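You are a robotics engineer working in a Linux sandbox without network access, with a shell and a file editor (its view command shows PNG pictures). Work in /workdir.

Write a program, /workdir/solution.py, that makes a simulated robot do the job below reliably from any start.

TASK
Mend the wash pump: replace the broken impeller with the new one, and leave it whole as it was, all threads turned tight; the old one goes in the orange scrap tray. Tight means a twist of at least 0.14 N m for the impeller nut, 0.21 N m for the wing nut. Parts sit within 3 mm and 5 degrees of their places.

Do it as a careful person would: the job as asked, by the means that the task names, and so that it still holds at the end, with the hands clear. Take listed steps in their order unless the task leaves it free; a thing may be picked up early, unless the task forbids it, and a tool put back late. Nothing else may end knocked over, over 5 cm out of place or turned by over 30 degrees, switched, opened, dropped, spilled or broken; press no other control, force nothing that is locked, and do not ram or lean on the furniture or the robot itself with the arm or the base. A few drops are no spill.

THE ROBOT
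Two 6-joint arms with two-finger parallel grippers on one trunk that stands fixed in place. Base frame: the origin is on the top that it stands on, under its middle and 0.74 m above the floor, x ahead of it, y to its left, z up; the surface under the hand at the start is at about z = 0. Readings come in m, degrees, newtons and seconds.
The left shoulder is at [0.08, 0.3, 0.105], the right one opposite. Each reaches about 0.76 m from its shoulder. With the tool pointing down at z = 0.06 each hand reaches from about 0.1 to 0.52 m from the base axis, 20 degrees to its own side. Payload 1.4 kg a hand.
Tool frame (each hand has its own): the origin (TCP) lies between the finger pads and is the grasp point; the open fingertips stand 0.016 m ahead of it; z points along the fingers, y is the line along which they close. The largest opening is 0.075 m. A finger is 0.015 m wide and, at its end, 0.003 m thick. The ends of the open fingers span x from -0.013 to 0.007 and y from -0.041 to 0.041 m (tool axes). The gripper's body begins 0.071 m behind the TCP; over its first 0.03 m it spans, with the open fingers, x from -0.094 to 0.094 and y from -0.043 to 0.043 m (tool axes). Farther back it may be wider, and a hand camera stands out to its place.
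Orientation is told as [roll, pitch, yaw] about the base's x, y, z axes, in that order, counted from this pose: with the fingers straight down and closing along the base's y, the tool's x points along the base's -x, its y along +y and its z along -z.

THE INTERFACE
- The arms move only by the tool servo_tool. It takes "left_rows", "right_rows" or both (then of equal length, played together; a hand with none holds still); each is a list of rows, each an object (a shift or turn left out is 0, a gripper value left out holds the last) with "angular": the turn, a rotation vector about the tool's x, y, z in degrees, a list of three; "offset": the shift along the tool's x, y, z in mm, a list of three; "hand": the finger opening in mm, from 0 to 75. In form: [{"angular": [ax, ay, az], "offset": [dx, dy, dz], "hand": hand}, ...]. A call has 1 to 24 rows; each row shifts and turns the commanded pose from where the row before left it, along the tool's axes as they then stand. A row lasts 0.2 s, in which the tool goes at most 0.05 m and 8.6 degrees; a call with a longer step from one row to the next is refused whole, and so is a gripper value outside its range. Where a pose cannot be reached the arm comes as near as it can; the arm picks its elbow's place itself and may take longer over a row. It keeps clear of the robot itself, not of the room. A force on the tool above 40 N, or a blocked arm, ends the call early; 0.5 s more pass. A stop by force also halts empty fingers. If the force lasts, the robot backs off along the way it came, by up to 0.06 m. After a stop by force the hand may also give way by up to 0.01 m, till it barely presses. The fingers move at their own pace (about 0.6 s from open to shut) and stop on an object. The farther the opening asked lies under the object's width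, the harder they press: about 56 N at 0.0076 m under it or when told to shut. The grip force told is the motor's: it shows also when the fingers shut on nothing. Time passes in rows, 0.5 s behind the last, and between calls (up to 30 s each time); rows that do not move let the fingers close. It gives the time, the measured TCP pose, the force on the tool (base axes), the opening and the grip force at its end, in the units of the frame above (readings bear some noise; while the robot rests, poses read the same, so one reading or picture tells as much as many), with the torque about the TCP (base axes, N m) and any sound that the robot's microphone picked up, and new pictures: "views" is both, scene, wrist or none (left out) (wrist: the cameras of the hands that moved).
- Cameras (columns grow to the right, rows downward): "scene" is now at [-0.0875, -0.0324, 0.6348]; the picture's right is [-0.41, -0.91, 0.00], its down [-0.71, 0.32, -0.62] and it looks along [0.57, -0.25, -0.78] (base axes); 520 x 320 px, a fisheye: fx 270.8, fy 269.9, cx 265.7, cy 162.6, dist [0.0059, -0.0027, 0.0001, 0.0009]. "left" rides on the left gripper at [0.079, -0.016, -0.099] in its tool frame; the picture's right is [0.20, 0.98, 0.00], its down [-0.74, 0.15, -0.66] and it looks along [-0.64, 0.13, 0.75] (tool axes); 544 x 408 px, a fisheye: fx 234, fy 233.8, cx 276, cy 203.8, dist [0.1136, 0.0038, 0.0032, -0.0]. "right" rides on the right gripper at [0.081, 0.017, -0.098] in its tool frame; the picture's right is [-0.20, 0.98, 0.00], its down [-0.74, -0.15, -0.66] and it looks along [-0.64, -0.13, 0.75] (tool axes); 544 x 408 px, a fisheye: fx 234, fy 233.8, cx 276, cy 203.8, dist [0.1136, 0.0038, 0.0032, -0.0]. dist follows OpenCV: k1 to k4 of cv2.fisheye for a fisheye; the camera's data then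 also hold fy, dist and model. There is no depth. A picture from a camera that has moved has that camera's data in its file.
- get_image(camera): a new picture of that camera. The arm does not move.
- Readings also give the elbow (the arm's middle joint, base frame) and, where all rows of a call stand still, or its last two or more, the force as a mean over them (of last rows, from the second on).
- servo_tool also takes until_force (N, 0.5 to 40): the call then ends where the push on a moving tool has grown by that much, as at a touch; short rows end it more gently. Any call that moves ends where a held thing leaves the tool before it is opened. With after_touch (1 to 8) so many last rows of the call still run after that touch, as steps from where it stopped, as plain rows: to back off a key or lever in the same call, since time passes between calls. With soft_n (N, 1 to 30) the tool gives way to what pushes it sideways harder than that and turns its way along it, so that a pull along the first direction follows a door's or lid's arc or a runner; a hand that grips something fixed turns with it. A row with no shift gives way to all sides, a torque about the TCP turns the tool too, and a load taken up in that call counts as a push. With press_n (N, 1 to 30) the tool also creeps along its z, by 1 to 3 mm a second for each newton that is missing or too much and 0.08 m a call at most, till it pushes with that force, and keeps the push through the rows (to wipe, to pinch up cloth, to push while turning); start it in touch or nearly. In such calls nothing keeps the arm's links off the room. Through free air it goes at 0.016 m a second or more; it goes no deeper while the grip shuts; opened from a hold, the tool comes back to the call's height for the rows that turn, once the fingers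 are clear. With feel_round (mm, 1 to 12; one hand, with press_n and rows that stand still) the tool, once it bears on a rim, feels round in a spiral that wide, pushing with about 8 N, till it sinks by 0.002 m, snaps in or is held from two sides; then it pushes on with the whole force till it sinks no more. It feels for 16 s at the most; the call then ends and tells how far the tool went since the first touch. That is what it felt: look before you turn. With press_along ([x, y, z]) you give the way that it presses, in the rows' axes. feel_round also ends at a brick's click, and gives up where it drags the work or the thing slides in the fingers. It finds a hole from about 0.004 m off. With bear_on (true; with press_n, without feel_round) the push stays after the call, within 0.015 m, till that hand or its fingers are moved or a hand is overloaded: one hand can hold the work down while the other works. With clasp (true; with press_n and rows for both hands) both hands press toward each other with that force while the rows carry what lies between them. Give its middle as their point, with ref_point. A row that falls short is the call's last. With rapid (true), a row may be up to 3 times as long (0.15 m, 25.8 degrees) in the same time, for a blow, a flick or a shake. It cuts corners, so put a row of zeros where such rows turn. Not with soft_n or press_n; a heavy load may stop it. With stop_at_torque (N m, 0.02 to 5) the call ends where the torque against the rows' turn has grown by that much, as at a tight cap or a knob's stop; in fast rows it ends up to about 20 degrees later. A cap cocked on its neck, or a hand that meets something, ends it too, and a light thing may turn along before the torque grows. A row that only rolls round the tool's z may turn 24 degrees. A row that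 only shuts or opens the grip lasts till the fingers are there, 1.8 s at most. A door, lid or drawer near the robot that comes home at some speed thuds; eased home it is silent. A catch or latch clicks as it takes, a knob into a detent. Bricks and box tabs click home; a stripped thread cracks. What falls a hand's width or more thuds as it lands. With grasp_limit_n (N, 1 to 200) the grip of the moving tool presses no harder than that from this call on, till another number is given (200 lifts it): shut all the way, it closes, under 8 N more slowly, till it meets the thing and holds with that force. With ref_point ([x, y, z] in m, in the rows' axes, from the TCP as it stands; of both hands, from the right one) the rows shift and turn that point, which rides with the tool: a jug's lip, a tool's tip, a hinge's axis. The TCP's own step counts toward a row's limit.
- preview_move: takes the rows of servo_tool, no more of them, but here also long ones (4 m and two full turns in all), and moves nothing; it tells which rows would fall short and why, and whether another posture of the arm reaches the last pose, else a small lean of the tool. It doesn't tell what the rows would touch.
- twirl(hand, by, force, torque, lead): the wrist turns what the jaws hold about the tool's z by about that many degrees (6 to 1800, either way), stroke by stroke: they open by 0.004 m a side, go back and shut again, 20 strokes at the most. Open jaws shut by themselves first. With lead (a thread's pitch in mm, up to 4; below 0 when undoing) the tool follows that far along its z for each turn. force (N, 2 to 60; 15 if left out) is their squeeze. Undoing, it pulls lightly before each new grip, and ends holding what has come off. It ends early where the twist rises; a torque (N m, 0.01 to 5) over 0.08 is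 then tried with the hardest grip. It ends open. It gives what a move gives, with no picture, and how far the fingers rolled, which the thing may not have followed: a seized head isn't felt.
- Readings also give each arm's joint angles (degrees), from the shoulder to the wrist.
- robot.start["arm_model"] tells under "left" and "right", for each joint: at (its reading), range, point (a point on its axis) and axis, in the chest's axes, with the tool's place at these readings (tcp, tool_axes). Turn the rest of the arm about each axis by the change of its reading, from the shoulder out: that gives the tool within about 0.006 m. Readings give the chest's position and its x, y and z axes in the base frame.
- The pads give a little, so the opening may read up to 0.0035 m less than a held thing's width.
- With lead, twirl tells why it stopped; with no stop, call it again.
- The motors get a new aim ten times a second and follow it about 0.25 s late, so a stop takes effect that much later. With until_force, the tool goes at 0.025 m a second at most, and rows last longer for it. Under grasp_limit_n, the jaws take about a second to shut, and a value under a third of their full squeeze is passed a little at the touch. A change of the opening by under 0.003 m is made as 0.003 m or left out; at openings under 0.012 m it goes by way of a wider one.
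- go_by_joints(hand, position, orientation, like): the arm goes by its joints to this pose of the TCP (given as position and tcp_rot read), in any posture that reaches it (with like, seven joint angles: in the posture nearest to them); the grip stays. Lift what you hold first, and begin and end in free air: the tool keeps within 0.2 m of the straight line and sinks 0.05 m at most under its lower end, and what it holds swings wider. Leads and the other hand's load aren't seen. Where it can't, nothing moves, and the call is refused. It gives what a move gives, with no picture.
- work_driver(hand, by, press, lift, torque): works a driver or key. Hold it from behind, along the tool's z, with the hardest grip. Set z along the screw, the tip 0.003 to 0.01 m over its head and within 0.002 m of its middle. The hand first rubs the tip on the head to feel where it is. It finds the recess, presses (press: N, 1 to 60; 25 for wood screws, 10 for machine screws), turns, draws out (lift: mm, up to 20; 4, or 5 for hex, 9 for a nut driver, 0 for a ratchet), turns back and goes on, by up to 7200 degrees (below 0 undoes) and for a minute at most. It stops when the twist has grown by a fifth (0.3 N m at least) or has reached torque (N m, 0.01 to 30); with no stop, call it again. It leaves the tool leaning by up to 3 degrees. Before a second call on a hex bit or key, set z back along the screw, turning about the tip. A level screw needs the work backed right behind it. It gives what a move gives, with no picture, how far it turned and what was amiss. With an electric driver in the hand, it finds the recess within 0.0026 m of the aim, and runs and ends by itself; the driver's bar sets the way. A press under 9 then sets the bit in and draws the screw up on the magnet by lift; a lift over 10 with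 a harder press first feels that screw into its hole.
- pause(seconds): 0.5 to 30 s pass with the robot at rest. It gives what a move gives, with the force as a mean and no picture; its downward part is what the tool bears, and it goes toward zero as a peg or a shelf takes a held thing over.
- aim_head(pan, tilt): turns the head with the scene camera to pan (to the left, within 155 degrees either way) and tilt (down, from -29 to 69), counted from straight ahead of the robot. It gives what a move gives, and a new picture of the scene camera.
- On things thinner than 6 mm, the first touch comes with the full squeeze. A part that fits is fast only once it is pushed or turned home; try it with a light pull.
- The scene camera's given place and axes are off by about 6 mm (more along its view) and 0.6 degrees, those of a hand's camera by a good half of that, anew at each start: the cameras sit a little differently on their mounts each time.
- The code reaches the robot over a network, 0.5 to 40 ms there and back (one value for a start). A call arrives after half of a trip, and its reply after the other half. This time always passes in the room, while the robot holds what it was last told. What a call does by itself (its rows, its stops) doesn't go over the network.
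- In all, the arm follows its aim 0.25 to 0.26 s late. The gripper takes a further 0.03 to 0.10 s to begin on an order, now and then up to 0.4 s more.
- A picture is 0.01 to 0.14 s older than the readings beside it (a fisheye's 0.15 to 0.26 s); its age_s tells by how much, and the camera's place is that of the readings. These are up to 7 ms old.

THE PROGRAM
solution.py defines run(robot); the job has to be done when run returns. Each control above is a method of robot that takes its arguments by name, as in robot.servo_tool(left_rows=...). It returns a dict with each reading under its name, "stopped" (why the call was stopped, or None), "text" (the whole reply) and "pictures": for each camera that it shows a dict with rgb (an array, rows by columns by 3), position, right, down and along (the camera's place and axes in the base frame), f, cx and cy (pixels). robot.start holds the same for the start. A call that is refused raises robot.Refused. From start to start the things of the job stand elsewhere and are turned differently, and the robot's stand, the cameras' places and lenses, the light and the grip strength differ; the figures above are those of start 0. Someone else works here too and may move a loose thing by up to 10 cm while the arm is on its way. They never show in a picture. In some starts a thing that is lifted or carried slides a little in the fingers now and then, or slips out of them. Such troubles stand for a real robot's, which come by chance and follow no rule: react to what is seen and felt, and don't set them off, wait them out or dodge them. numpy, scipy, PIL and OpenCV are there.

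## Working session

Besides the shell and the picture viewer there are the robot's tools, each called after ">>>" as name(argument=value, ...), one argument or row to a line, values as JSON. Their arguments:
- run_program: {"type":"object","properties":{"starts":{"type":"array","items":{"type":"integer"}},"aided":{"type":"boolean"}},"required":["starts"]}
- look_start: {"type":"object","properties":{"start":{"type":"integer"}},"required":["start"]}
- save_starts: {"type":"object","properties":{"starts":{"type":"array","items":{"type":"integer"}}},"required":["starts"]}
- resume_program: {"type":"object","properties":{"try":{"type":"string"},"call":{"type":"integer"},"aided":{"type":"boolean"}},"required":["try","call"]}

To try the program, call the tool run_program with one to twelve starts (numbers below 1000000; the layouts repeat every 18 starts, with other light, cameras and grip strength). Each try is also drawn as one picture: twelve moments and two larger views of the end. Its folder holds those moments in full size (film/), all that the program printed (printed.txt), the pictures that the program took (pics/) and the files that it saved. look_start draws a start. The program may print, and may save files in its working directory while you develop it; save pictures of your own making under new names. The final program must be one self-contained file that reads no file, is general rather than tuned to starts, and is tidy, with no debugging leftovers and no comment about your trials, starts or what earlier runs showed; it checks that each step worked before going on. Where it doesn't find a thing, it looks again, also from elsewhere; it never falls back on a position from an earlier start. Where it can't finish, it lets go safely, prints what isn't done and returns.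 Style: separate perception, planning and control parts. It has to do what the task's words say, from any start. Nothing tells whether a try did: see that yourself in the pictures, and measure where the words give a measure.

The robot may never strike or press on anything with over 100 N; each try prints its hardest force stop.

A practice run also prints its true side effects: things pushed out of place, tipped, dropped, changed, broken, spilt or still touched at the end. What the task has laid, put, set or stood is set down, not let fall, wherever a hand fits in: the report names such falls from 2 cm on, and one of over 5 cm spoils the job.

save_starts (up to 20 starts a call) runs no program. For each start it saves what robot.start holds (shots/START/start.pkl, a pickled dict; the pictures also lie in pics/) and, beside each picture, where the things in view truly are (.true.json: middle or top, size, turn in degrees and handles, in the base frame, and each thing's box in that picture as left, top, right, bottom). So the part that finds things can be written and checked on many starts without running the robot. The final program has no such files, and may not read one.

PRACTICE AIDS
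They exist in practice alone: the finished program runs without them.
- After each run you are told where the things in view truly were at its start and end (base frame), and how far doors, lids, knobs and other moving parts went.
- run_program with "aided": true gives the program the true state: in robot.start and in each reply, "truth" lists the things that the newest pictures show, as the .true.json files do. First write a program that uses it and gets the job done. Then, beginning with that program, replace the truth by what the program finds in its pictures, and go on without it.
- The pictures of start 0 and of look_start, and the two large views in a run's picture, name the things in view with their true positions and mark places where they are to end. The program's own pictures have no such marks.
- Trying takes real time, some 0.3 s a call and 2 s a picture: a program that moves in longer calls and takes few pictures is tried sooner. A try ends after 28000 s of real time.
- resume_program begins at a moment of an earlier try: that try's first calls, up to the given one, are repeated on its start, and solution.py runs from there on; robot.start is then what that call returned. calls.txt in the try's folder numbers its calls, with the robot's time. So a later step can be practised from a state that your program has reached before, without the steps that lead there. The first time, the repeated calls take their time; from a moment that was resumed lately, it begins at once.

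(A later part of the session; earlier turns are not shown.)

```bash
cd /workdir && cat src/f_world.py src/g_planning.py
```

```text
# ======================================================================================
# Perception: the things of the job, how they are followed and how they are found
# ======================================================================================

NEAR_LIMIT, FAR_LIMIT = 80, 490      # the work is done between these distances ahead of the robot


def spots_near(centre, reach, level=BOARD):
    offsets = 45.0 * np.arange(-int(reach / 45), int(reach / 45) + 1)
    return [(centre[0] + x, centre[1] + y, level) for x in offsets for y in offsets
            if np.hypot(x, y) <= reach + 20 and NEAR_LIMIT < centre[0] + x < FAR_LIMIT]


class Thing(Frame):
    """A thing stands in the base frame, or rides on the pump or in a hand."""

    def __init__(self, belief, kind, seat=None):
        super().__init__(belief)
        self.kind, self.seat = kind, seat
        self.lost, self.toppled = True, False
        self.landmark = False     # whether its edges count in fitting what it rides on
        self.unwound = 0.0        # of a nut on the pump: the turns from its seat
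        self.askew = False        # of a nut on the pump: whether it has to come off again

    @property
    def held(self):
        return isinstance(self.parent, ToolFrame)

    @property
    def mishap(self):
        """The covariance of a slide in the fingers, or of a small push."""
        if self.held:
            return self.in_fingers((2.5, 0.3, 2.5, 1.5, 6, 3))
        if self.kind is MOTOR:
            return spread((4, 4, 0.3, 0.2, 0.2, 2))
        return spread((5, 5, 2, 2, 2, 6))

    def take(self, tool):
        """The fingers have shut on it, which has set it square and midway between them."""
        T = inverse(tool.place) @ self.place
        T = turned(T, (np.degrees(np.arcsin(T[1, 2])) * -1, 0, 0), carry(T, self.kind.tips * UP))
        self.put(tool, shifted(T, (0, -carry(T, self.kind.tips * UP)[1], 0)), np.zeros(6))
        self.belief.loosen(self.slot, self.in_fingers((0.7, 0.2, 0.7, 0.8, 1.5, 5 if self.kind is WING_NUT else 1)))
        self.landmark = self.askew = False

    def in_fingers(self, sigmas):
        """The covariance of errors along and about the axes of the tool that holds it."""
        return spread(sigmas, inverse(self.T) @ pose((0, 0, 10)))

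    def lose(self, place):
        """All that is known is that it was last about there."""
        self.put(None, place, np.ones(6))
        self.lost = True

    def stand(self):
        """The hand has let it go on something level."""
        self.hand_over(None, (0.5, 0.5, 0.5, 0, 0, 2))
        self.displace(inverse(self.T) @ upright(*self.position, yaw_of(self.T)))
        self.belief.remap(self.slot, np.diag([1.0, 1, 1, 0, 0, 1]))
        self.loosen((0, 0, 0, 0.5, 0.5, 0))


class World:
    SURE = 0.44           # the support from which a fit is believed where the thing was expected
    SURER = 0.5           # the same for a large thing that was searched for
    SUREST = 0.58         # and for a small one
    GREEN = 0.06

    def __init__(self):
        self.belief = Belief()
        self.pump, self.tray = Thing(self.belief, MOTOR), Thing(self.belief, TRAY)
        self.housing = Thing(self.belief, HOUSING, pose(PLATE * UP))
        self.ring = Thing(self.belief, GUIDE_RING, pose(PLATE * UP))
        self.cap = Thing(self.belief, CAP, pose(CAP_SEAT * UP))
        self.old = Thing(self.belief, OLD_IMPELLER, pose(IMPELLER_SEAT * UP))
        self.new = Thing(self.belief, NEW_IMPELLER, pose(IMPELLER_SEAT * UP))
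        self.nuts = [Thing(self.belief, WING_NUT, pose(stud + WING_SEAT * UP)) for stud in STUDS]
        fitted = [self.housing, self.ring, self.cap, self.old] + self.nuts
        self.things = [self.pump, self.tray, self.new] + fitted
        for part in fitted:
            part.put(self.pump, part.seat, (0.1, 0.1, 0.1, 0.1, 0.1, 0.1))
            part.lost, part.landmark = False, part.kind is not WING_NUT
        self.cells = np.array([(x, y, BOARD) for x in range(NEAR_LIMIT, FAR_LIMIT, 5) for y in range(-640, 641, 5)])
        self.bare = np.zeros(len(self.cells), bool)

    def others(self, thing=None):
        """The things, apart from one and what rides on it, whose places are known."""
        return [other for other in self.things if other is not thing and not other.lost
                and not (other.parent is self.pump and (thing is self.pump or self.pump.lost))]

    def off_seat(self, part):
        """A part's pose in the frame of its seat."""
        return inverse(self.pump.place @ part.seat) @ part.place

    def sits_right(self, part):
        off = self.off_seat(part)
        return part.parent is self.pump and np.linalg.norm(off[:3, 3]) < 2.5 and tilt_of(off) < 3.5

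    def is_scrapped(self):
        """Whether the old impeller lies in the tray."""
        offset = carry(inverse(self.tray.place), self.old.position)
        return self.old.parent is None and np.abs(offset[:2]).max() < 32 and offset[2] < TRAY_FLOOR + 8

    def looks(self, thing):
        shape = Shape().add(thing.kind.shape)
        for rider in self.things:
            if rider.parent is thing and not rider.lost:
                shape.add(rider.kind.shape, rider.T, rider.landmark)
        return shape

    def screen(self, view, thing=None):
        """All that may hide a thing, in the camera's frame."""
        screen, back = Shape().add(view.screen), inverse(view.camera.place)
        for other in self.others(thing):
            screen.add(other.kind.shape, back @ other.place, False)
        return screen

    def colour_share(self, view, kind, T, screen):
        """How much of a thing's top has its colour; a half if too little of it shows."""
        radius, height = kind.face
        points = carry(T, [radius * direction(angle) + height * UP for angle in range(0, 360, 15)])
        points = points[view.shows(points, screen)]
        if len(points) < 5:
            return 0.5
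        warmth, greenness = view.tints(points)
        return np.mean((kind.warmth[0] < warmth) & (warmth < kind.warmth[1]) & (greenness < self.GREEN))

    def see_fingers(self, view, tool, opening):
        """Corrects the place of a hand's camera by the fingers; tells whether they were found."""
        T, covariance = self.belief.expect(tool, view.camera)
        fit = Fitter(view, finger_edges(opening, inverse(T)[:3, 3]), Shape(), T, covariance).best(5)
        if fit.support > self.SURE:
            self.belief.absorb(tool, view.camera, fit)
        return fit.support > self.SURE

    def see(self, view, thing):
        """Corrects the belief by a picture; tells whether the thing is about where it was expected."""
        shape, screen = self.looks(thing), self.screen(view, thing)
        T, covariance = self.belief.expect(thing, view.camera)
        fit = Fitter(view, shape, screen, T, covariance).best()
        upset = Fitter(view, shape, screen, T, covariance + thing.mishap).best()
        moved = upset.support > max(fit.support + 0.1, self.SURE)
        fit = upset if moved else fit
        if fit.support < self.SURE or self.colour_share(view, thing.kind, fit.T, screen) < 0.5:
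            return False
        if moved:
            self.belief.loosen(thing.slot, thing.mishap)
        self.belief.absorb(thing, view.camera, fit)
        return True

    def turn_scores(self, view, thing):
        """How well the picture agrees with each turn of a thing about its axis, in steps of five degrees."""
        T, covariance = self.belief.expect(thing, view.camera)
        return Fitter(view, thing.kind.shape, self.screen(view, thing), T, covariance).turn_scores(T, thing.kind.period)

    def search(self, view, thing, spots):
        """Looks for a thing that rests anywhere near some spots; tells whether it is there."""
        finders = [Finder(self, view, thing, rest) for rest in (np.eye(4),) + thing.kind.tumbles]
        finds = [(fit, finder) for finder in finders for fit in finder.finds(spots)]
        if not finds:
            return False
        fit, finder = max(finds, key=lambda find: find[0].support)
        ground, rocking = view.camera.place @ fit.T, {MOTOR: 0.15, TRAY: 1.5}.get(thing.kind, 5)
        if finder.is_on_pump(fit.T):
            thing.put(None, ground, (10, 10, 10, 10, 10, 10))
        else:
            level = upright(*ground[:2, 3], BOARD, yaw_of(ground))
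            thing.put(None, level, (30, 30, 0.3 + rocking / 2, rocking, rocking * (1 + 2 * finder.on_side), 10))
        thing.displace(finder.rest)
        thing.lost, thing.toppled = False, finder.rest[2, 2] < 0.5
        fitter = Fitter(view, self.looks(thing), finder.screen, *self.belief.expect(thing, view.camera))
        self.belief.absorb(thing, view.camera, fitter.refine(fit.T @ finder.rest))
        return True

    def follow(self, view, thing):
        """Looks where a thing should be, and round there if it has been moved; tells whether it is there."""
        return self.see(view, thing) or self.search(view, thing, spots_near(thing.position, 135))

    def search_seat(self, view, part):
        """Looks for a lost part on its seat; tells whether it is there."""
        was, height = part.place, np.clip(part.unwound, 0, THREAD)
        part.put(self.pump, raised(part.seat, height), (0.7, 0.7, 1.5, 1, 1, 1))
        part.landmark = part.toppled = False
        if part.kind is WING_NUT:
            part.displace(upright(0, 0, 0, 5 * np.argmax(self.turn_scores(view, part))))
        elif part.kind is GUIDE_RING:
            part.displace(upright(0, 0, 0, yaw_of(inverse(part.place) @ was)))
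        part.lost = False
        if not (self.see(view, part) and np.hypot(*self.off_seat(part)[:2, 3]) < 3):
            part.lose(was)
        return not part.lost

    def spots_on_pump(self):
        return [spot for level in (PLATE, CAP_SEAT, WING_SEAT)
                for spot in spots_near(self.pump.position, 50, self.pump.position[2] + level)]

    def map_board(self, view, within=None):
        """Notes which cells of the board the picture shows bare."""
        chosen = np.nonzero(np.ones(len(self.cells)) if within is None else within)[0]
        back, screen = inverse(view.camera.place), self.screen(view)
        for angle in (0, 90, 180, 270):
            chosen = chosen[view.shows(carry(back, self.cells[chosen] + 6 * direction(angle)), screen)]
        if len(chosen):
            warmth, greenness = view.tints(carry(back, self.cells[chosen]))
            self.bare[chosen] = (greenness > self.GREEN) & (warmth > -0.2)

    def is_bare(self, points, margin):
        """Whether the board is bare under some points and a little way round them."""
        low, high = points.min(0)[:2] - margin, points.max(0)[:2] + margin
        under = ((self.cells[:, :2] >= low) & (self.cells[:, :2] <= high)).all(1)
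        return low[0] > NEAR_LIMIT and self.bare[under].mean() > 0.985


class Finder:
    """Searches a picture for a thing that rests in a certain way. Poses are those of the ground under it."""

    def __init__(self, world, view, thing, rest):
        self.world, self.view, self.thing, self.rest = world, view, thing, rest
        self.shape, self.screen = Shape().add(world.looks(thing), rest), world.screen(view, thing)
        self.on_side = abs(rest[2, 2]) < 0.5
        self.period = 360 if self.on_side else thing.kind.period

    def fitter(self, T, sigmas):
        return Fitter(self.view, self.shape, self.screen, T, spread(sigmas))

    def colour_share(self, T):
        return self.world.colour_share(self.view, self.thing.kind, T @ self.rest, self.screen)

    def is_on_pump(self, T):
        return (self.view.camera.place @ T)[2, 3] > BOARD + PLATE / 2

    def is_possible(self, T):
        """Whether the thing would be in the work space, and its middle in nothing else."""
        middle = carry(T @ self.rest, [self.thing.kind.height / 2 * UP])
        return (self.view.camera.place @ T)[0, 3] < FAR_LIMIT and self.screen.distance(middle)[0] > 3

    def leads(self, spots):
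        """Poses near the spots where the picture has edges like the thing's, the likeliest first."""
        thing, back = self.thing, inverse(self.view.camera.place)
        guesses = [back @ upright(*spot, 0 if self.period else yaw_of(thing.place)) for spot in spots]
        if thing.kind is TRAY:
            guesses = [T @ upright(0, 0, 0, yaw) for T in guesses if self.colour_share(T) > 0.5
                       for yaw in range(0, 90, 10)]
        elif self.on_side:
            guesses = [T @ upright(0, 0, 0, yaw) for T in guesses for yaw in range(0, 360, 24)]
        leads = [lead for T in guesses for lead in self.fitter(T, (9, 9, 0.5, 0.3, 0.3, 0.3)).starts(2)]
        taken = [carry(back, other.position) for other in self.world.others(thing) if other.kind.radius < 50]
        for _, T in sorted(leads, key=lambda lead: -lead[0]):
            if all(np.linalg.norm(T[:3, 3] - other) > 8 for other in taken):
                taken.append(T[:3, 3])
                if self.colour_share(T) > 0.55 and self.is_possible(T):
                    yield T

    def fit(self, T):
        """The best fit near a lead, with the thing turned in any way on the ground."""
        sigmas = (5, 5, 8, 12, 12, 6) if self.is_on_pump(T) else (5, 5, 5, 4, 4 + 8 * self.on_side, 6)
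        fitter = self.fitter(T, sigmas)
        fit = fitter.refine(T, (5, 4, 3, 2, 1.5, 1.5))
        if not self.period:
            return fit
        scores = fitter.turn_scores(fit.T, self.period)
        peaks = np.where((scores >= np.roll(scores, 1)) & (scores >= np.roll(scores, -1)), scores, 0)
        guesses = [fit.T @ upright(0, 0, 0, 5 * index) for index in np.argsort(-peaks)[:3]]
        return max([fit] + [self.fitter(guess, sigmas).refine(guess) for guess in guesses], key=lambda f: f.support)

    def finds(self, spots):
        """The fits near the spots that can be believed."""
        needed = World.SURER if self.thing.kind.radius > 50 else World.SUREST
        fits = [self.fit(T) for T in islice(self.leads(spots), 5 if self.thing.kind.radius > 50 else 8)]
        return [fit for fit in fits if fit.support > needed and fit.count > 0.3 * len(self.shape.edges)
                and self.colour_share(fit.T) > 0.75 and self.is_possible(fit.T)]


# ======================================================================================
# Planning: how parts are held, where they are put, and ways that keep the gripper clear
# ======================================================================================

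FINGERTIP = np.array([(7.0, 0, 16), (-13, 0, 16)])
MOST_LEAN = 33.0      # with its fingertips on the board, the gripper's body still clears it at this lean


def down(position, yaw):
    """The tool pointing straight down, with its camera looking towards `yaw`."""
    return pose(position, turn((0, 0, yaw)) @ TOOL_DOWN)


def tool_yaw(T):
    return heading(T[:3, 1]) - 90


def hold_of(kind, yaw, pitch):
    """The tool's pose in the frame of a part that it holds, pitched about the line of closing."""
    T = down((kind.tips + 16) * UP, yaw)
    T = turned(T, -pitch * T[:3, 1], (kind.tips + 6) * UP)
    return raised(T, kind.tips - carry(T, FINGERTIP)[:, 2].min())


def toppled_hold(part, side, lean):
    """The hold across a part that has fallen over, with the gripper leaning towards the part's top."""
    middle, yaw = carry(part.place, 0.55 * part.kind.height * UP), yaw_of(part.place)
    T = turned(down(middle, yaw + 90 * side), lean * direction(yaw), middle) @ pose(-FINGERTIP.mean(0))
    spare = carry(T, FINGERTIP)[:, 2].min() - carry(part.place, part_points(part.kind))[:, 2].min() - 1.5
    return inverse(part.place) @ T @ pose((0, 0, spare / np.cos(np.radians(lean))))


def righting_pose(part):
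    """The tool's pose over a spot on the ground that brings the toppled part in it nearest to upright."""
    T = turned(down(np.zeros(3), -90 * np.sign(part.T[1, 0])), (-MOST_LEAN, 0, 0), np.zeros(3))
    points = carry(T @ part.T, part_points(part.kind))
    return shifted(T, -np.r_[points[:, :2].mean(0), min(points[:, 2].min(), carry(T, FINGERTIP)[:, 2].min())])


def within_reach(tool, T, slack=3.0, most=55.0):
    """T with the fingers leaning away from the arm's base as far as the wrist needs it, or None."""
    axis, fingertips, lean = direction(tool.chain.bearing(T[:3, 3]) - 90), carry(T, (0, 0, 10)), 0.0
    while lean <= most:
        candidate = turned(T, lean * axis, fingertips)
        slacks = tool.slacks(candidate)
        lack = slack - slacks[:5].min()
        if lack <= 0:
            return candidate if slacks[5] > 0 else None
        lean += min(0.2 + lack / 2, 4)
    return None


def skin(corners, spacing):
    """Points all over the convex hull of some corners."""
    points = []
    for triangle in corners[ConvexHull(corners).simplices]:
        count = int(np.linalg.norm(triangle - np.roll(triangle, 1, 0), axis=1).max() / spacing) + 1
        shares = np.array([(a, b, count - a - b) for a in range(count + 1) for b in range(count + 1 - a)])
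        points.append(shares @ triangle / count)
    points = np.vstack([corners] + points)
    return points[np.unique(np.round(points / (0.7 * spacing)), axis=0, return_index=True)[1]]


@lru_cache(maxsize=None)
def gripper_points(opening, camera_side):
    spacings = (5, 9, 5, 9, 16, 18, 16)
    return np.vstack([skin(*pair) for pair in zip(gripper_pieces(opening, camera_side), spacings)])


@lru_cache(maxsize=None)
def part_points(kind):
    rims = [carry(solid.frame, [solid.radius * direction(angle) + z * UP
                                for angle in range(0, 360, 20) for z in (solid.low, solid.high)])
            for solid in kind.shape.solids if isinstance(solid, Tube)]
    return np.vstack(rims + [kind.shape.edges[:, :3]])


def clearance(points, T, obstacles):
    return obstacles.distance(carry(T, points)).min()


class Planner:
    PITCHES = (0, 2, 4, 6, 8, 11, 14, 18, 22, 26, 30)
    MARGIN = 14.0
    PUMP_BERTH = 185.0    # from the pump's axis to a parked part, so that the gripper's body clears the pump

    def __init__(self, world, tools):
        self.world, self.tools = world, tools
        beyond = [(x, y, z) for x, z in ((FAR_LIMIT, 0), (FAR_LIMIT + 110, 270), (900, 270), (900, 0)) for y in (-900, 900)]
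        self.room = Shape().block(beyond).tube(50, -50, 100).tube(38, 0, 700, frame=pose(axes=turn((0, -10, 0))))
        for tool in tools:
            self.room.tube(62, -50, 150, frame=pose(tool.chain.points[0] * (1, 1, 0)))

    def obstacles(self, without=None):
        shape = Shape().add(self.room)
        for thing in self.world.others(without):
            if not thing.held:
                shape.add(thing.kind.shape, thing.place, False)
        return shape

    def nearest_tools(self, point):
        return sorted(self.tools, key=lambda tool: flat_distance(tool.chain.points[0], point))

    def route(self, tool, start, goal, points):
        """Joint angles that lead up, across and down with the points clear of everything, or None."""
        first, last, obstacles = tool.angles_for(start, tool.angles), tool.angles_for(goal), self.obstacles()
        ends = [(T[:3, 3], clearance(points, T, obstacles) - 2) for T in (start, goal)]

        def is_clear(a, b):
            for share in np.linspace(0, 1, int(np.abs(b - a).max() / 3) + 3)[1:]:
                T = tool.place_at(a + (b - a) * share)
                needed = min([self.MARGIN] + [room + 0.25 * flat_distance(end, T[:3, 3]) for end, room in ends])
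                if clearance(points, T, obstacles) < needed:
                    return False
            return True

        def above(T, height):
            lifts = np.linspace(0, height - T[2, 3], int(np.ceil((height - T[2, 3] - 5) / 54)) + 1)[1:]
            poses = [within_reach(tool, raised(T, lift)) for lift in lifts]
            return [None if each is None else tool.angles_for(each) for each in poses]

        if flat_distance(start[:3, 3], goal[:3, 3]) < 30 and is_clear(first, last):
            return [last]
        lowest = max(start[2, 3], goal[2, 3], BOARD + 45 + start[2, 3] - carry(start, points)[:, 2].min())
        for height in lowest + np.arange(0, 200, 25):
            waypoints = above(start, height) + above(goal, height)[::-1] + [last]
            if all(angles is not None for angles in waypoints) and all(map(is_clear, [first] + waypoints, waypoints)):
                return waypoints
        return None

    @staticmethod
    def can_reach(tool, part, T):
        """Plans made before a part is in the hand keep more to spare, since the hold comes out a little off."""
        return (tool.slacks(T) > ([0.3] * 5 + [2] if part.held else [1.3] * 5 + [8])).all()

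    def awkwardness(self, tool, part, T, lift, obstacles):
        """The cost of taking or leaving a part with the tool at T; infinite where that cannot be done."""
        if not (self.can_reach(tool, part, raised(T, lift)) and self.can_reach(tool, part, T)):
            return np.inf
        points = gripper_points(int(part.kind.gape), tool.camera_side)
        room = clearance(points[points[:, 2] < 8], T, obstacles)
        twist = abs(wrap(tool_yaw(T) - tool.chain.bearing(T[:3, 3])))
        return twist / 30 + max(0, 16 - room) + 40 * abs(T[2, 1]) if room > (0.5 if part.held else 2) else np.inf

    def handiest(self, tool, part, hold, places, lift):
        """The cost and the best of some places for a part that is held so, or None."""
        obstacles = self.obstacles(part)
        options = [(self.awkwardness(tool, part, place @ hold, lift, obstacles), place) for place in places]
        cost, place = min(options, key=lambda option: option[0])
        return place if cost < np.inf else None

    def turned_ways(self, tool, hold, place):
        """A place turned about its axis so that the tool faces in various ways."""
        ahead = tool.chain.bearing(place[:3, 3]) - tool_yaw(place @ hold)
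        return [place @ upright(0, 0, 0, ahead + twist) for twist in range(-90, 91, 30)]

    def on_pump(self, tool, part, hold):
        """The part's place on the pump, if the tool can bring it there."""
        seat, lift = self.world.pump.place @ part.seat, part.kind.entry + 4
        if part.kind.tight:
            ways = self.turned_ways(tool, hold, seat)
            slack = min(tool.slacks(raised(way @ hold, lift)).min() for way in ways[2:5])
            return ways[-1] if slack > (-0.5 if part.held else 0.5) else None
        keeps_its_turn = part.kind in (HOUSING, GUIDE_RING)
        return self.handiest(tool, part, hold, [seat] if keeps_its_turn else self.turned_ways(tool, hold, seat), lift)

    def spinning_hold(self, tool, nut):
        """The most upright hold with which a tool can turn a nut on the pump, or None."""
        holds = (hold_of(nut.kind, 0, pitch) for pitch in self.PITCHES)
        return next((hold for hold in holds if self.on_pump(tool, nut, hold) is not None), None)

    def in_tray(self, tool, part, hold):
        floor = upright(*self.world.tray.position + TRAY_FLOOR * UP)
        return self.handiest(tool, part, hold, self.turned_ways(tool, hold, floor), 10)

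    def on_board(self, tool, part, hold):
        """A free place on the board; a part that is in the hand already can make do with less."""
        places = (self.free_place(tool, part, hold, ease) for ease in ((0, 1) if part.held else (0,)))
        return next((place for place in places if place is not None), None)

    def free_place(self, tool, part, hold, ease):
        """Large parts stay near the pump, small ones go to the far edge."""
        world, kind = self.world, part.kind
        spots = world.cells[world.bare & (world.cells[:, :2] % 15 == 5).all(1)]
        away = np.hypot(*(spots - world.pump.position)[:, :2].T)
        reach = np.hypot(*(spots - tool.chain.points[0])[:, :2].T)
        order = np.argsort(away + 3 * np.maximum(reach - 350, 0) - (2 * spots[:, 0] if kind.radius < 20 else 0))
        apart = away > self.PUMP_BERTH - 0.3 * kind.radius - 15 * ease
        order = order[(apart & (reach > 175) & (reach < 470 + 50 * ease))[order]]
        obstacles, tried = self.obstacles(part), []
        for spot in spots[order]:
            if obstacles.distance([spot + 5 * UP])[0] < min(kind.radius, 50) + 28:
                continue
            if any(flat_distance(spot, other) < 30 for other in tried):
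                continue
            ways = [upright(*spot, yaw_of(part.place))] if kind is HOUSING else self.turned_ways(tool, hold, pose(spot))
            if self.has_room(part, ways[0], obstacles, 18 - 10 * ease):
                place = self.handiest(tool, part, hold, ways, 10)
                tried.append(spot)
                if place is not None or len(tried) == 5 + 10 * ease:
                    return place
        return None

    def has_room(self, part, place, obstacles, margin):
        rim = [part.kind.radius * direction(angle) for angle in range(0, 360, 15)]
        points = carry(place, part_points(HOUSING) if part.kind is HOUSING else rim)
        return self.world.is_bare(points, margin) and obstacles.distance(points).min() > margin + 6

    def grasp(self, part, destination):
        """A tool and a hold with which a part can be taken and brought to its destination, or None."""
        kind, obstacles = part.kind, self.obstacles(part)
        if part.toppled:
            plans = ((tool, toppled_hold(part, side, lean)) for lean in MOST_LEAN * np.array([1, 0.8, 0.5, 0, -0.5])
                     for tool in self.nearest_tools(part.position) for side in (-1, 1))
            return next(((tool, hold) for tool, hold in plans
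                         if self.awkwardness(tool, part, part.place @ hold, 10, obstacles) < np.inf), None)
        seated = part.parent is self.world.pump
        for pitch in self.PITCHES:
            for tool in self.nearest_tools(part.position):
                ahead = tool.chain.bearing(part.position) - yaw_of(part.place)
                yaws = (-WING_LAG, 180 - WING_LAG) if kind is WING_NUT else ahead + np.arange(-105, 106, 15)
                holds = [hold_of(kind, yaw, pitch) for yaw in yaws]
                if seated and kind.tight:
                    holds = holds[:1] if self.on_pump(tool, part, holds[0]) is not None else []
                else:
                    lift = kind.entry + 4 if seated else 10
                    costs = [self.awkwardness(tool, part, part.place @ hold, lift, obstacles) for hold in holds]
                    holds = [holds[index] for index in np.argsort(costs) if costs[index] < np.inf]
                for hold in holds[:len(holds) if kind in (HOUSING, GUIDE_RING) and not seated else 1]:
                    if destination(tool, part, hold) is not None:
                        return tool, hold
        return None
```

```bash
cd /workdir && cat src/h_hand.py src/i_lookout.py src/j_nuts.py
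```

```text
# ======================================================================================
# Control: the head, and one arm with its gripper and camera. Poses are true ones, not readings.
# ======================================================================================

class Trouble(Exception):
    """A step did not work out."""


class Head:
    def __init__(self, robot, belief):
        self.robot, self.neck = robot, Frame(belief)
        self.camera = Frame(belief, self.neck, np.eye(4), (5, 5, 9, 0.6, 0.6, 0.6))

    def look(self, pan):
        picture = self.robot.aim_head(pan=pan, tilt=62 - abs(pan) / 7)['pictures']['scene']
        self.neck.put(None, camera_pose(picture), (1, 1, 1, 0.1, 0.1, 0.1))
        return View(picture, self.camera, Shape())


class Hand:
    """The aim is the reading that the arm should come to; the command is the aim plus a trim against friction."""

    MOST_ROWS = 24
    MOST_TRIM = np.array([6, 6, 6, 1.5, 1.5, 1.5])

    def __init__(self, robot, side, belief):
        start = robot.start
        chest = pose(np.array(start['chest position']) * 1000, squared(np.array(start['chest axes'], float).T))
        self.robot, self.side = robot, side
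        self.chain = Chain(start['arm_model'][side], chest)
        self.tool = ToolFrame(belief, self.chain, 1 if side == 'right' else -1)
        self.note(start)
        self.aim = self.command = self.reading
        self.trim = np.zeros(6)
        self.mount = inverse(self.reading) @ camera_pose(start['pictures'][side])
        self.camera = Frame(belief, self.tool, self.mount, (3, 3, 4.5, 0.4, 0.4, 0.4))
        self.load = None
        self.still, self.retired = True, False
        self.wary = False         # whether the last way ended on something

    def note(self, reply):
        def value(name):
            return np.array(reply[f'{self.side}_{name}'], float)

        axes = Rotation.from_euler('xyz', value('tcp_rot'), degrees=True).as_matrix() @ TOOL_DOWN
        self.reading = pose(value('position') * 1000, axes)
        self.force = value('mean force' if f'{self.side}_mean force' in reply else 'wrist_force')
        self.torque, self.opening, self.squeeze = value('wrist_torque'), value('opening') * 1000, value('grasp_force')
        self.joint_angles = value('joint angles').tolist()
        self.tool.read(self.reading)

    @property
    def place(self):
        return self.tool.place

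    @property
    def aimed(self):
        """The true pose that the arm was last sent to."""
        return self.tool.place_at(self.chain.solve(self.aim, self.tool.angles))

    @property
    def miss(self):
        """The shift and the turn, in the base's axes, that friction has left between the reading and the aim."""
        return np.r_[self.aim[:3, 3] - self.reading[:3, 3], turn_vector(self.aim[:3, :3] @ self.reading[:3, :3].T)]

    @property
    def points(self):
        """Points all over the gripper and its load, in the tool's frame."""
        points = gripper_points(5 * int(np.ceil(self.opening / 5)), self.tool.camera_side)
        return np.vstack([points, carry(self.load.T, part_points(self.load.kind))]) if self.load else points

    def holds(self, part):
        return self.squeeze > 5 and -2.5 < self.opening - part.kind.width < (22 if part.toppled else 2.5)

    def play(self, rows, **options):
        """Sends rows; tells whether they all ran."""
        for first in range(0, len(rows), self.MOST_ROWS):
            reply = self.robot.servo_tool(**{f'{self.side}_rows': rows[first:first + self.MOST_ROWS]}, **options)
            self.note(reply)
            stopped = reply['stopped'] or 'out of reach' in reply['text']
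            self.still = not stopped and len(rows) > 1 and not rows[-1] and not rows[-2]
            if stopped:
                self.aim = self.command = self.reading
                self.trim = np.zeros(6)
            if self.load and ('left the tool' in (reply['stopped'] or '') or not self.holds(self.load)):
                part, self.load = self.load, None
                part.lose(part.place)
                raise Trouble(f'the {part.kind.name} has slipped out of the fingers')
            if stopped:
                return False
        return True

    def rows_along(self, readings, pace, swing):
        rows = []
        for aim in readings:
            start, goal = self.command, pose(aim[:3, 3] + self.trim[:3], turn(self.trim[3:]) @ aim[:3, :3])
            distance, angle = gap(start, goal)
            count = max(1, int(np.ceil(distance / pace - 1e-6)), int(np.ceil(angle / swing - 1e-6)))
            for number in range(count):
                following = between(start, goal, (number + 1) / count)
                step = step_of(inverse(self.command) @ following)
                rows.append({'offset': step[:3].tolist(), 'angular': step[3:].tolist()})
                self.aim, self.command = aim, following
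        return rows

    def rows_through(self, poses, pace=30.0, swing=8.0):
        """Rows that lead through true poses, leaning a little where the wrist is at its limit."""
        poses = [within_reach(self.tool, T, 0.3, 6) for T in poses]
        if any(T is None for T in poses):
            raise Trouble(f'the {self.side} arm cannot reach there')
        return self.rows_along([self.chain.forward(self.tool.angles_for(T))[0] for T in poses], pace, swing)

    def make_up(self, shares):
        """Adds shares of the miss to the trim, which the next rows bring in."""
        self.trim = np.clip(self.trim + self.miss * shares, -self.MOST_TRIM, self.MOST_TRIM)

    def move(self, T, pace=30.0, trim=False, **options):
        """Goes straight to a pose; with trim it also makes up for its sideways miss so far."""
        if trim:
            self.make_up((0.8, 0.8, 0, 0.8, 0.8, 0.8))
        start = self.aimed
        distance, angle = gap(start, T)
        count = int(np.ceil(max(distance / 30, angle / 7, 0.01)))
        rows = self.rows_through([between(start, T, (n + 1) / count) for n in range(count)], pace, 7.5)
        return self.play(rows + [{}, {}], **options)

    def swing(self, waypoints, opening=None):
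        """Goes through joint angles, each leg straight in the joints."""
        readings, start = [], self.chain.solve(self.aim, self.tool.angles)
        self.anchor()
        for goal in waypoints:
            distance, angle = gap(self.chain.forward(start)[0], self.chain.forward(goal)[0])
            count = int(np.ceil(max(distance / 27, angle / 7.3, np.abs(goal - start).max() / 9, 0.01)))
            readings += [self.chain.forward(start + (goal - start) * (n + 1) / count)[0] for n in range(count)]
            start = goal
        rows = self.rows_along(readings, 40.0, 8.5)
        if opening is not None:
            rows[len(rows) // 2]['hand'] = float(opening)
        self.wary = not self.play(rows + [{}, {}], **({'until_force': 15} if self.wary else {}))
        return not self.wary

    def anchor(self):
        """Tells the robot the aim outright, since the sum of many rows drifts."""
        orientation = Rotation.from_matrix(self.aim[:3, :3] @ TOOL_DOWN).as_euler('xyz', degrees=True)
        self.trim = np.zeros(6)
        with suppress(self.robot.Refused):
            self.note(self.robot.go_by_joints(hand=self.side, position=(self.aim[:3, 3] / 1000).tolist(),
                                              orientation=orientation.tolist(), like=self.joint_angles))
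            self.command = self.aim

    def settle(self, tolerance=0.6, tries=2):
        """Makes up for what friction leaves between the aim and the reading."""
        for _ in range(tries):
            if np.linalg.norm(self.miss[:3]) < tolerance and np.linalg.norm(self.miss[3:]) < tolerance:
                break
            self.make_up(1)
            self.play(self.rows_along([self.aim], 10, 7.5) + [{}, {}])

    def grip(self, opening):
        self.play([{'hand': float(opening)}, {}, {}])

    def look(self):
        if not self.still:
            self.play([{}, {}])
        picture = self.robot.get_image(camera=self.side)['pictures'][self.side]
        self.reading = camera_pose(picture) @ inverse(self.mount)
        self.tool.read(self.reading)
        return View(picture, self.camera, Shape().add(gripper_screen(round(float(self.opening))), inverse(self.camera.T)))


class Arms:
    """Both arms. One works at a time, while the other waits to the side."""

    WAITING_HEIGHT = 185.0

    def __init__(self, robot, world):
        self.hands = [Hand(robot, side, world.belief) for side in ('left', 'right')]
        self.planner = Planner(world, [hand.tool for hand in self.hands])

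    def hand_of(self, tool):
        return next(hand for hand in self.hands if hand.tool is tool)

    def travel(self, hand, T, opening=None):
        """Brings a hand to a pose, leaning as it must, by a clear way."""
        for other in self.hands:
            if other is not hand:
                self.retire(other)
        hand.retired = False
        self.go(hand, T, opening)

    def go(self, hand, T, opening=None):
        goal, points = within_reach(hand.tool, T), hand.points
        if opening is not None:
            points = np.vstack([points, gripper_points(int(opening), hand.tool.camera_side)])
        waypoints = None if goal is None else self.planner.route(hand.tool, hand.aimed, goal, points)
        if waypoints is None:
            raise Trouble(f'there is no clear way for the {hand.side} arm')
        if not hand.swing(waypoints, opening):
            raise Trouble(f'the {hand.side} arm was stopped on its way')

    def retire(self, hand):
        if not hand.retired:
            outward = -55 * hand.tool.camera_side
            self.go(hand, down(hand.chain.points[0] * (1, 1, 0) + 260 * direction(outward) + self.WAITING_HEIGHT * UP, outward))
            hand.retired = True

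    def rise(self, hand, height):
        """Straight up, for as long as nothing holds the hand back; tells whether it got there."""
        goal = within_reach(hand.tool, raised(hand.aimed, height), 1.0)
        return goal is not None and hand.move(goal, 10, until_force=15)


# ======================================================================================
# Control: where the cameras are taken to learn about the arms and to find things
# ======================================================================================

class Lookout:
    PUMP_OUTLOOKS = ((20, 190, 0), (10, 175, -80), (20, 165, 0), (10, 175, 80), (40, 185, 30))

    def __init__(self, robot, world, arms):
        self.world, self.arms, self.head = world, arms, Head(robot, world.belief)
        self.everywhere = spots_near(((NEAR_LIMIT + FAR_LIMIT) / 2, 0), 620)

    def survey(self):
        """Takes the arms out of the head's view, finds the things and maps the bare board."""
        world = self.world
        for hand in self.arms.hands:
            self.arms.retire(hand)
        for pan in (0, -35, 35):
            view = self.head.look(pan)
            for thing in (world.pump, world.tray, world.new):
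                if thing.lost:
                    world.search(view, thing, self.everywhere)
            world.map_board(view, ~world.bare)
            if not any(thing.lost for thing in world.things):
                break
        if world.pump.lost:
            self.find(world.pump)

    def calibrate(self):
        """Learns how each hand's camera and joints are off, and how the wing nuts are turned."""
        world, scores = self.world, 0
        for hand in self.arms.hands:
            self.learn_camera(hand)
            for short, height, twist in self.PUMP_OUTLOOKS:
                self.hover(hand, world.pump.position, height, twist, short)
                view = self.spot(hand, world.pump)
                scores = scores + np.array([world.turn_scores(view, nut) for nut in world.nuts])
        for nut, row in zip(world.nuts, scores):
            nut.displace(upright(0, 0, 0, 5 * np.argmax(row)))

    def learn_camera(self, hand):
        found = 0
        for bearing in (0, 25, -25):
            place = hand.chain.points[0] * (1, 1, 0) + 240 * direction(bearing) + 180 * UP
            self.arms.travel(hand, down(place, bearing), 45)
            for opening in (45, 15, 75):
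                hand.grip(opening)
                found += self.world.see_fingers(hand.look(), hand.tool, hand.opening)
            if found >= 3:
                break
        if not found:
            raise Trouble(f'the {hand.side} camera does not show the fingers')
        about_fingertips = spread((0.1, 0.1, 0.1, 0.5, 0.5, 0.5), inverse(hand.camera.T))
        self.world.belief.loosen(hand.camera.slot, about_fingertips)

    def hover(self, hand, point, height, twist=0.0, short=0.0):
        """Holds a hand's camera over a point."""
        bearing = hand.chain.bearing(point)
        reach = max(flat_distance(point, hand.chain.points[0]) - short, 170)
        place = hand.chain.points[0] * (1, 1, 0) + reach * direction(bearing) + height * UP
        self.arms.travel(hand, down(place, bearing + twist), None if hand.load else 75)

    def spot(self, hand, thing):
        """Makes sure of a thing's place with a new picture, and gives that."""
        view = hand.look()
        thing.lost = not self.world.follow(view, thing)
        if thing.lost:
            raise Trouble(f'the {thing.kind.name} is not where it was')
        return view

    def revisit(self, thing):
        """Looks whether a thing that was left on the table is still about there."""
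        if not thing.held:
            thing.lost = not any(self.world.follow(view, thing) for view in self.views(thing, thing.position, (0, 45)))

    def is_near_pump(self, thing, point):
        pump = self.world.pump
        return thing is not pump and not pump.lost and flat_distance(point, pump.position) < 150

    def views(self, thing, point, twists):
        """Pictures of a point from a hand's camera, turned in various ways."""
        hands = [self.arms.hand_of(tool) for tool in self.arms.planner.nearest_tools(point)]
        height = 190 if self.is_near_pump(thing, point) or thing.kind.radius > 50 else 130
        for twist in twists:
            for hand in hands:
                try:
                    self.hover(hand, point, height, twist, 10)
                except Trouble:
                    continue
                yield hand.look()
                break

    def look_round(self, thing, point, twists=(0, -70, 70)):
        """Looks for a lost thing near a point, and once more from another side; tells whether it is there."""
        world, point = self.world, np.array(point)
        for view in self.views(thing, point, twists):
            on_pump = self.is_near_pump(thing, point) and world.follow(view, world.pump) and thing.seat is not None
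            spots = spots_near(point, 180) + (world.spots_on_pump() if on_pump else [])
            if on_pump and world.search_seat(view, thing) or world.search(view, thing, spots):
                if any(world.see(other, thing) for other in self.views(thing, thing.position, (35, -35))):
                    return True
                thing.lose(thing.place)
        return False

    def find(self, thing):
        """Looks for a lost thing where it was last, then with the head, then all over the table."""
        if np.any(thing.position) and self.look_round(thing, thing.position):
            return
        if thing.kind.radius > 20:
            for pan in (0, -35, 35):
                for hand in self.arms.hands:
                    self.arms.retire(hand)
                if self.world.search(self.head.look(pan), thing, self.everywhere):
                    thing.lost = True
                    if self.look_round(thing, thing.position):
                        return
        points = [(x, y, 0) for x in (190, 350) for y in range(-450, 451, 180)]
        for point in sorted(points, key=lambda point: flat_distance(point, thing.position)):
            if self.look_round(thing, point, (0,)):
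                return
        raise Trouble(f'the {thing.kind.name} cannot be found')


# ======================================================================================
# Control: turning a nut on the pump
# ======================================================================================

class Spanner:
    """Works a nut half a turn at a time. A twist is the tool's yaw from straight away from its arm."""

    LIGHT = 3.0           # how far under the nut's width the fingers are sent for spinning it
    SNUG = 0.09           # the torque that tells that the nut has come down on its seat
    EXTRA = 0.12          # asked beyond the nut's torque, since the reading includes the wrist's friction

    def __init__(self, world, hand, nut, hold, way):
        self.world, self.hand, self.nut, self.way = world, hand, nut, way
        self.ahead = hand.chain.bearing(nut.position)
        self.usual_hold = self.hold = hold

    @property
    def twist(self):
        return wrap(tool_yaw(self.hand.aimed) - self.ahead)

    def early(self, twist):
        """Of the twists that are half a turn apart, the one that leaves room for a stroke."""
        return wrap(twist + 16 * self.way, 180) - 16 * self.way

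    @property
    def first_twist(self):
        """Where the fingers take hold: for a wing nut, so that they bear on its wings."""
        if self.nut.kind.period:
            return self.early(yaw_of(self.nut.place) + self.way * WING_LAG - self.ahead)
        return -90.0 * self.way

    def pose_at(self, twist, lift=0.0):
        place = self.nut.place
        return raised(place @ upright(0, 0, 0, self.ahead + twist - tool_yaw(place @ self.hold)) @ self.hold, lift)

    def rows_to(self, twist, step, lift=0.0, lead=0.0):
        start = self.twist
        shares = np.linspace(0, 1, max(1, int(np.ceil(abs(twist - start) / step - 0.05))) + 1)[1:]
        poses = [self.pose_at(start + share * (twist - start), lift + share * lead) for share in shares]
        self.hand.trim *= (0, 0, 1, 0, 0, 0)
        return self.hand.rows_through(poses, 40.0, 25.5)

    def turn_to(self, twist, step, hard=False, press=0.0, **options):
        """Shuts on the nut and turns it, following its thread; tells whether it went all the way."""
        hand, nut, start = self.hand, self.nut, self.twist
        height = np.clip(nut.unwound, 0, THREAD)
        lead = np.clip(nut.unwound + (twist - start) / 360, 0, THREAD) - height
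        shut = [] if hand.squeeze > (35 if hard else 5) else [{'hand': 0.0 if hard else nut.kind.width - self.LIGHT}]
        done = hand.play(shut + self.rows_to(twist, step, -press, lead) + [{}], rapid=True, **options)
        nut.unwound += (self.twist - start) / 360
        nut.displace(upright(0, 0, np.clip(nut.unwound, 0, THREAD) - height, self.twist - start))
        return done

    def go_back(self, twist, look=False):
        """Opens and turns the hand alone, for a new stroke."""
        hand, self.hold = self.hand, self.usual_hold
        look = look or np.hypot(*hand.miss[:2]) > 4
        rows = [{'hand': float(self.nut.kind.gape)}] + self.rows_to(twist, 22.5) + [{}] * (1 + look)
        if not hand.play(rows, rapid=True) or np.hypot(*hand.miss[:2]) > 9:
            raise Trouble(f'the fingers have caught on the {self.nut.kind.name}')
        hand.make_up((0, 0, 0.4, 0, 0, 0))
        self.world.pump.loosen((0.15, 0.15, 0, 0, 0, 0.1))
        if look:
            if not self.world.see(hand.look(), self.world.pump):
                raise Trouble('the pump has shifted')
            hand.move(self.pose_at(twist), trim=True)

    def take_hold(self):
        """Shuts on the nut; where its wings are in the way, tries again a little further round."""
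        hand, nut = self.hand, self.nut
        for _ in range(6):
            hand.grip(nut.kind.width - self.LIGHT)
            if hand.holds(nut):
                if nut.kind.period:
                    astray = tool_yaw(hand.aimed) - self.way * WING_LAG - yaw_of(nut.place)
                    nut.displace(upright(0, 0, 0, wrap(astray, 180)))
                return
            if hand.opening < nut.kind.width:
                break
            self.go_back(self.early(self.twist - 30 * self.way))
        hand.grip(nut.kind.gape)
        nut.lost = True
        raise Trouble(f'the fingers do not get hold of the {nut.kind.name}')

    def take_hold_anew(self):
        self.go_back(self.early(self.twist - 30 * self.way))
        self.take_hold()

    def undo(self):
        """Turns the nut off its thread and lifts it off the pin."""
        hand, nut = self.hand, self.nut
        self.take_hold()
        for stroke in range(24):
            seized = nut.unwound < 0.2 or nut.askew
            self.turn_to(90, 11.25 if seized and stroke == 0 else 22.5, hard=seized)
            if not hand.holds(nut):
                self.take_hold_anew()
                continue
            if nut.unwound > THREAD + 0.25:
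                hand.grip(nut.kind.width - 4.5)
                low = hand.place[2, 3]
                if hand.move(self.pose_at(90, nut.kind.entry - THREAD + 4), 1.5, until_force=9):
                    nut.displace(upright(0, 0, hand.place[2, 3] - low))
                    return
                hand.move(self.pose_at(90))
            self.go_back(-90, look=stroke % 4 == 0)
        raise Trouble(f'the {nut.kind.name} does not come off')

    def do_up(self):
        """Turns the nut, which the hand holds on its thread or on the start of it, down to its seat and tight."""
        hand, nut = self.hand, self.nut
        for stroke in range(40):
            starting, ending = nut.unwound > THREAD - 1.4, nut.unwound < 0.7
            step = 11.25 if starting or ending else 22.5
            stopped = not self.turn_to(-90, step, press=1.0 * starting, stop_at_torque=self.SNUG)
            if not hand.holds(nut):
                self.take_hold_anew()
            elif stopped and self.tighten():
                return
            elif nut.unwound < -2.2:
                break
            elif self.twist < -72:
                self.go_back(self.twist + 180, look=stroke % 4 == 1)
        nut.unwound, nut.askew = THREAD - 2, True
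        raise Trouble(f'the {nut.kind.name} has not found its thread')

    def felt_torque(self, count):
        """The torque against doing the nut up, as a mean of some readings."""
        readings = [self.hand.torque[2]]
        for _ in range(count - 1):
            self.hand.play([{}])
            readings.append(self.hand.torque[2])
        return np.mean(readings)

    def tighten(self):
        """Turns the nut by small steps with the hardest grip till it is tight; tells False if it still runs free."""
        nut, target = self.nut, self.nut.kind.tight + self.EXTRA
        torque, free, strained = 0.0, 0.0, 0.0
        while torque < target and free < 30 and strained < 75:
            if self.twist < -100:
                self.go_back(self.twist + 180, look=True)
            step = np.clip(100 * (target - torque) + 1.5, 2.5, 10)
            self.turn_to(self.twist - step, 5, hard=True)
            torque = self.felt_torque(2 if self.hand.torque[2] < target - 0.08 else 4)
            free, strained = (free + step, strained) if torque < 1.3 * self.SNUG else (0, strained + step)
            if nut.unwound > 2.5 and torque > 2 * self.SNUG:
                nut.askew = True
                raise Trouble(f'the {nut.kind.name} has gone on askew')
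        if free >= 30:
            return False
        nut.displace(upright(0, 0, -np.clip(nut.unwound, 0, THREAD)))
        nut.unwound = 0.0
        if torque < target - self.EXTRA / 2:
            raise Trouble(f'the {nut.kind.name} does not get tight')
        return True
```

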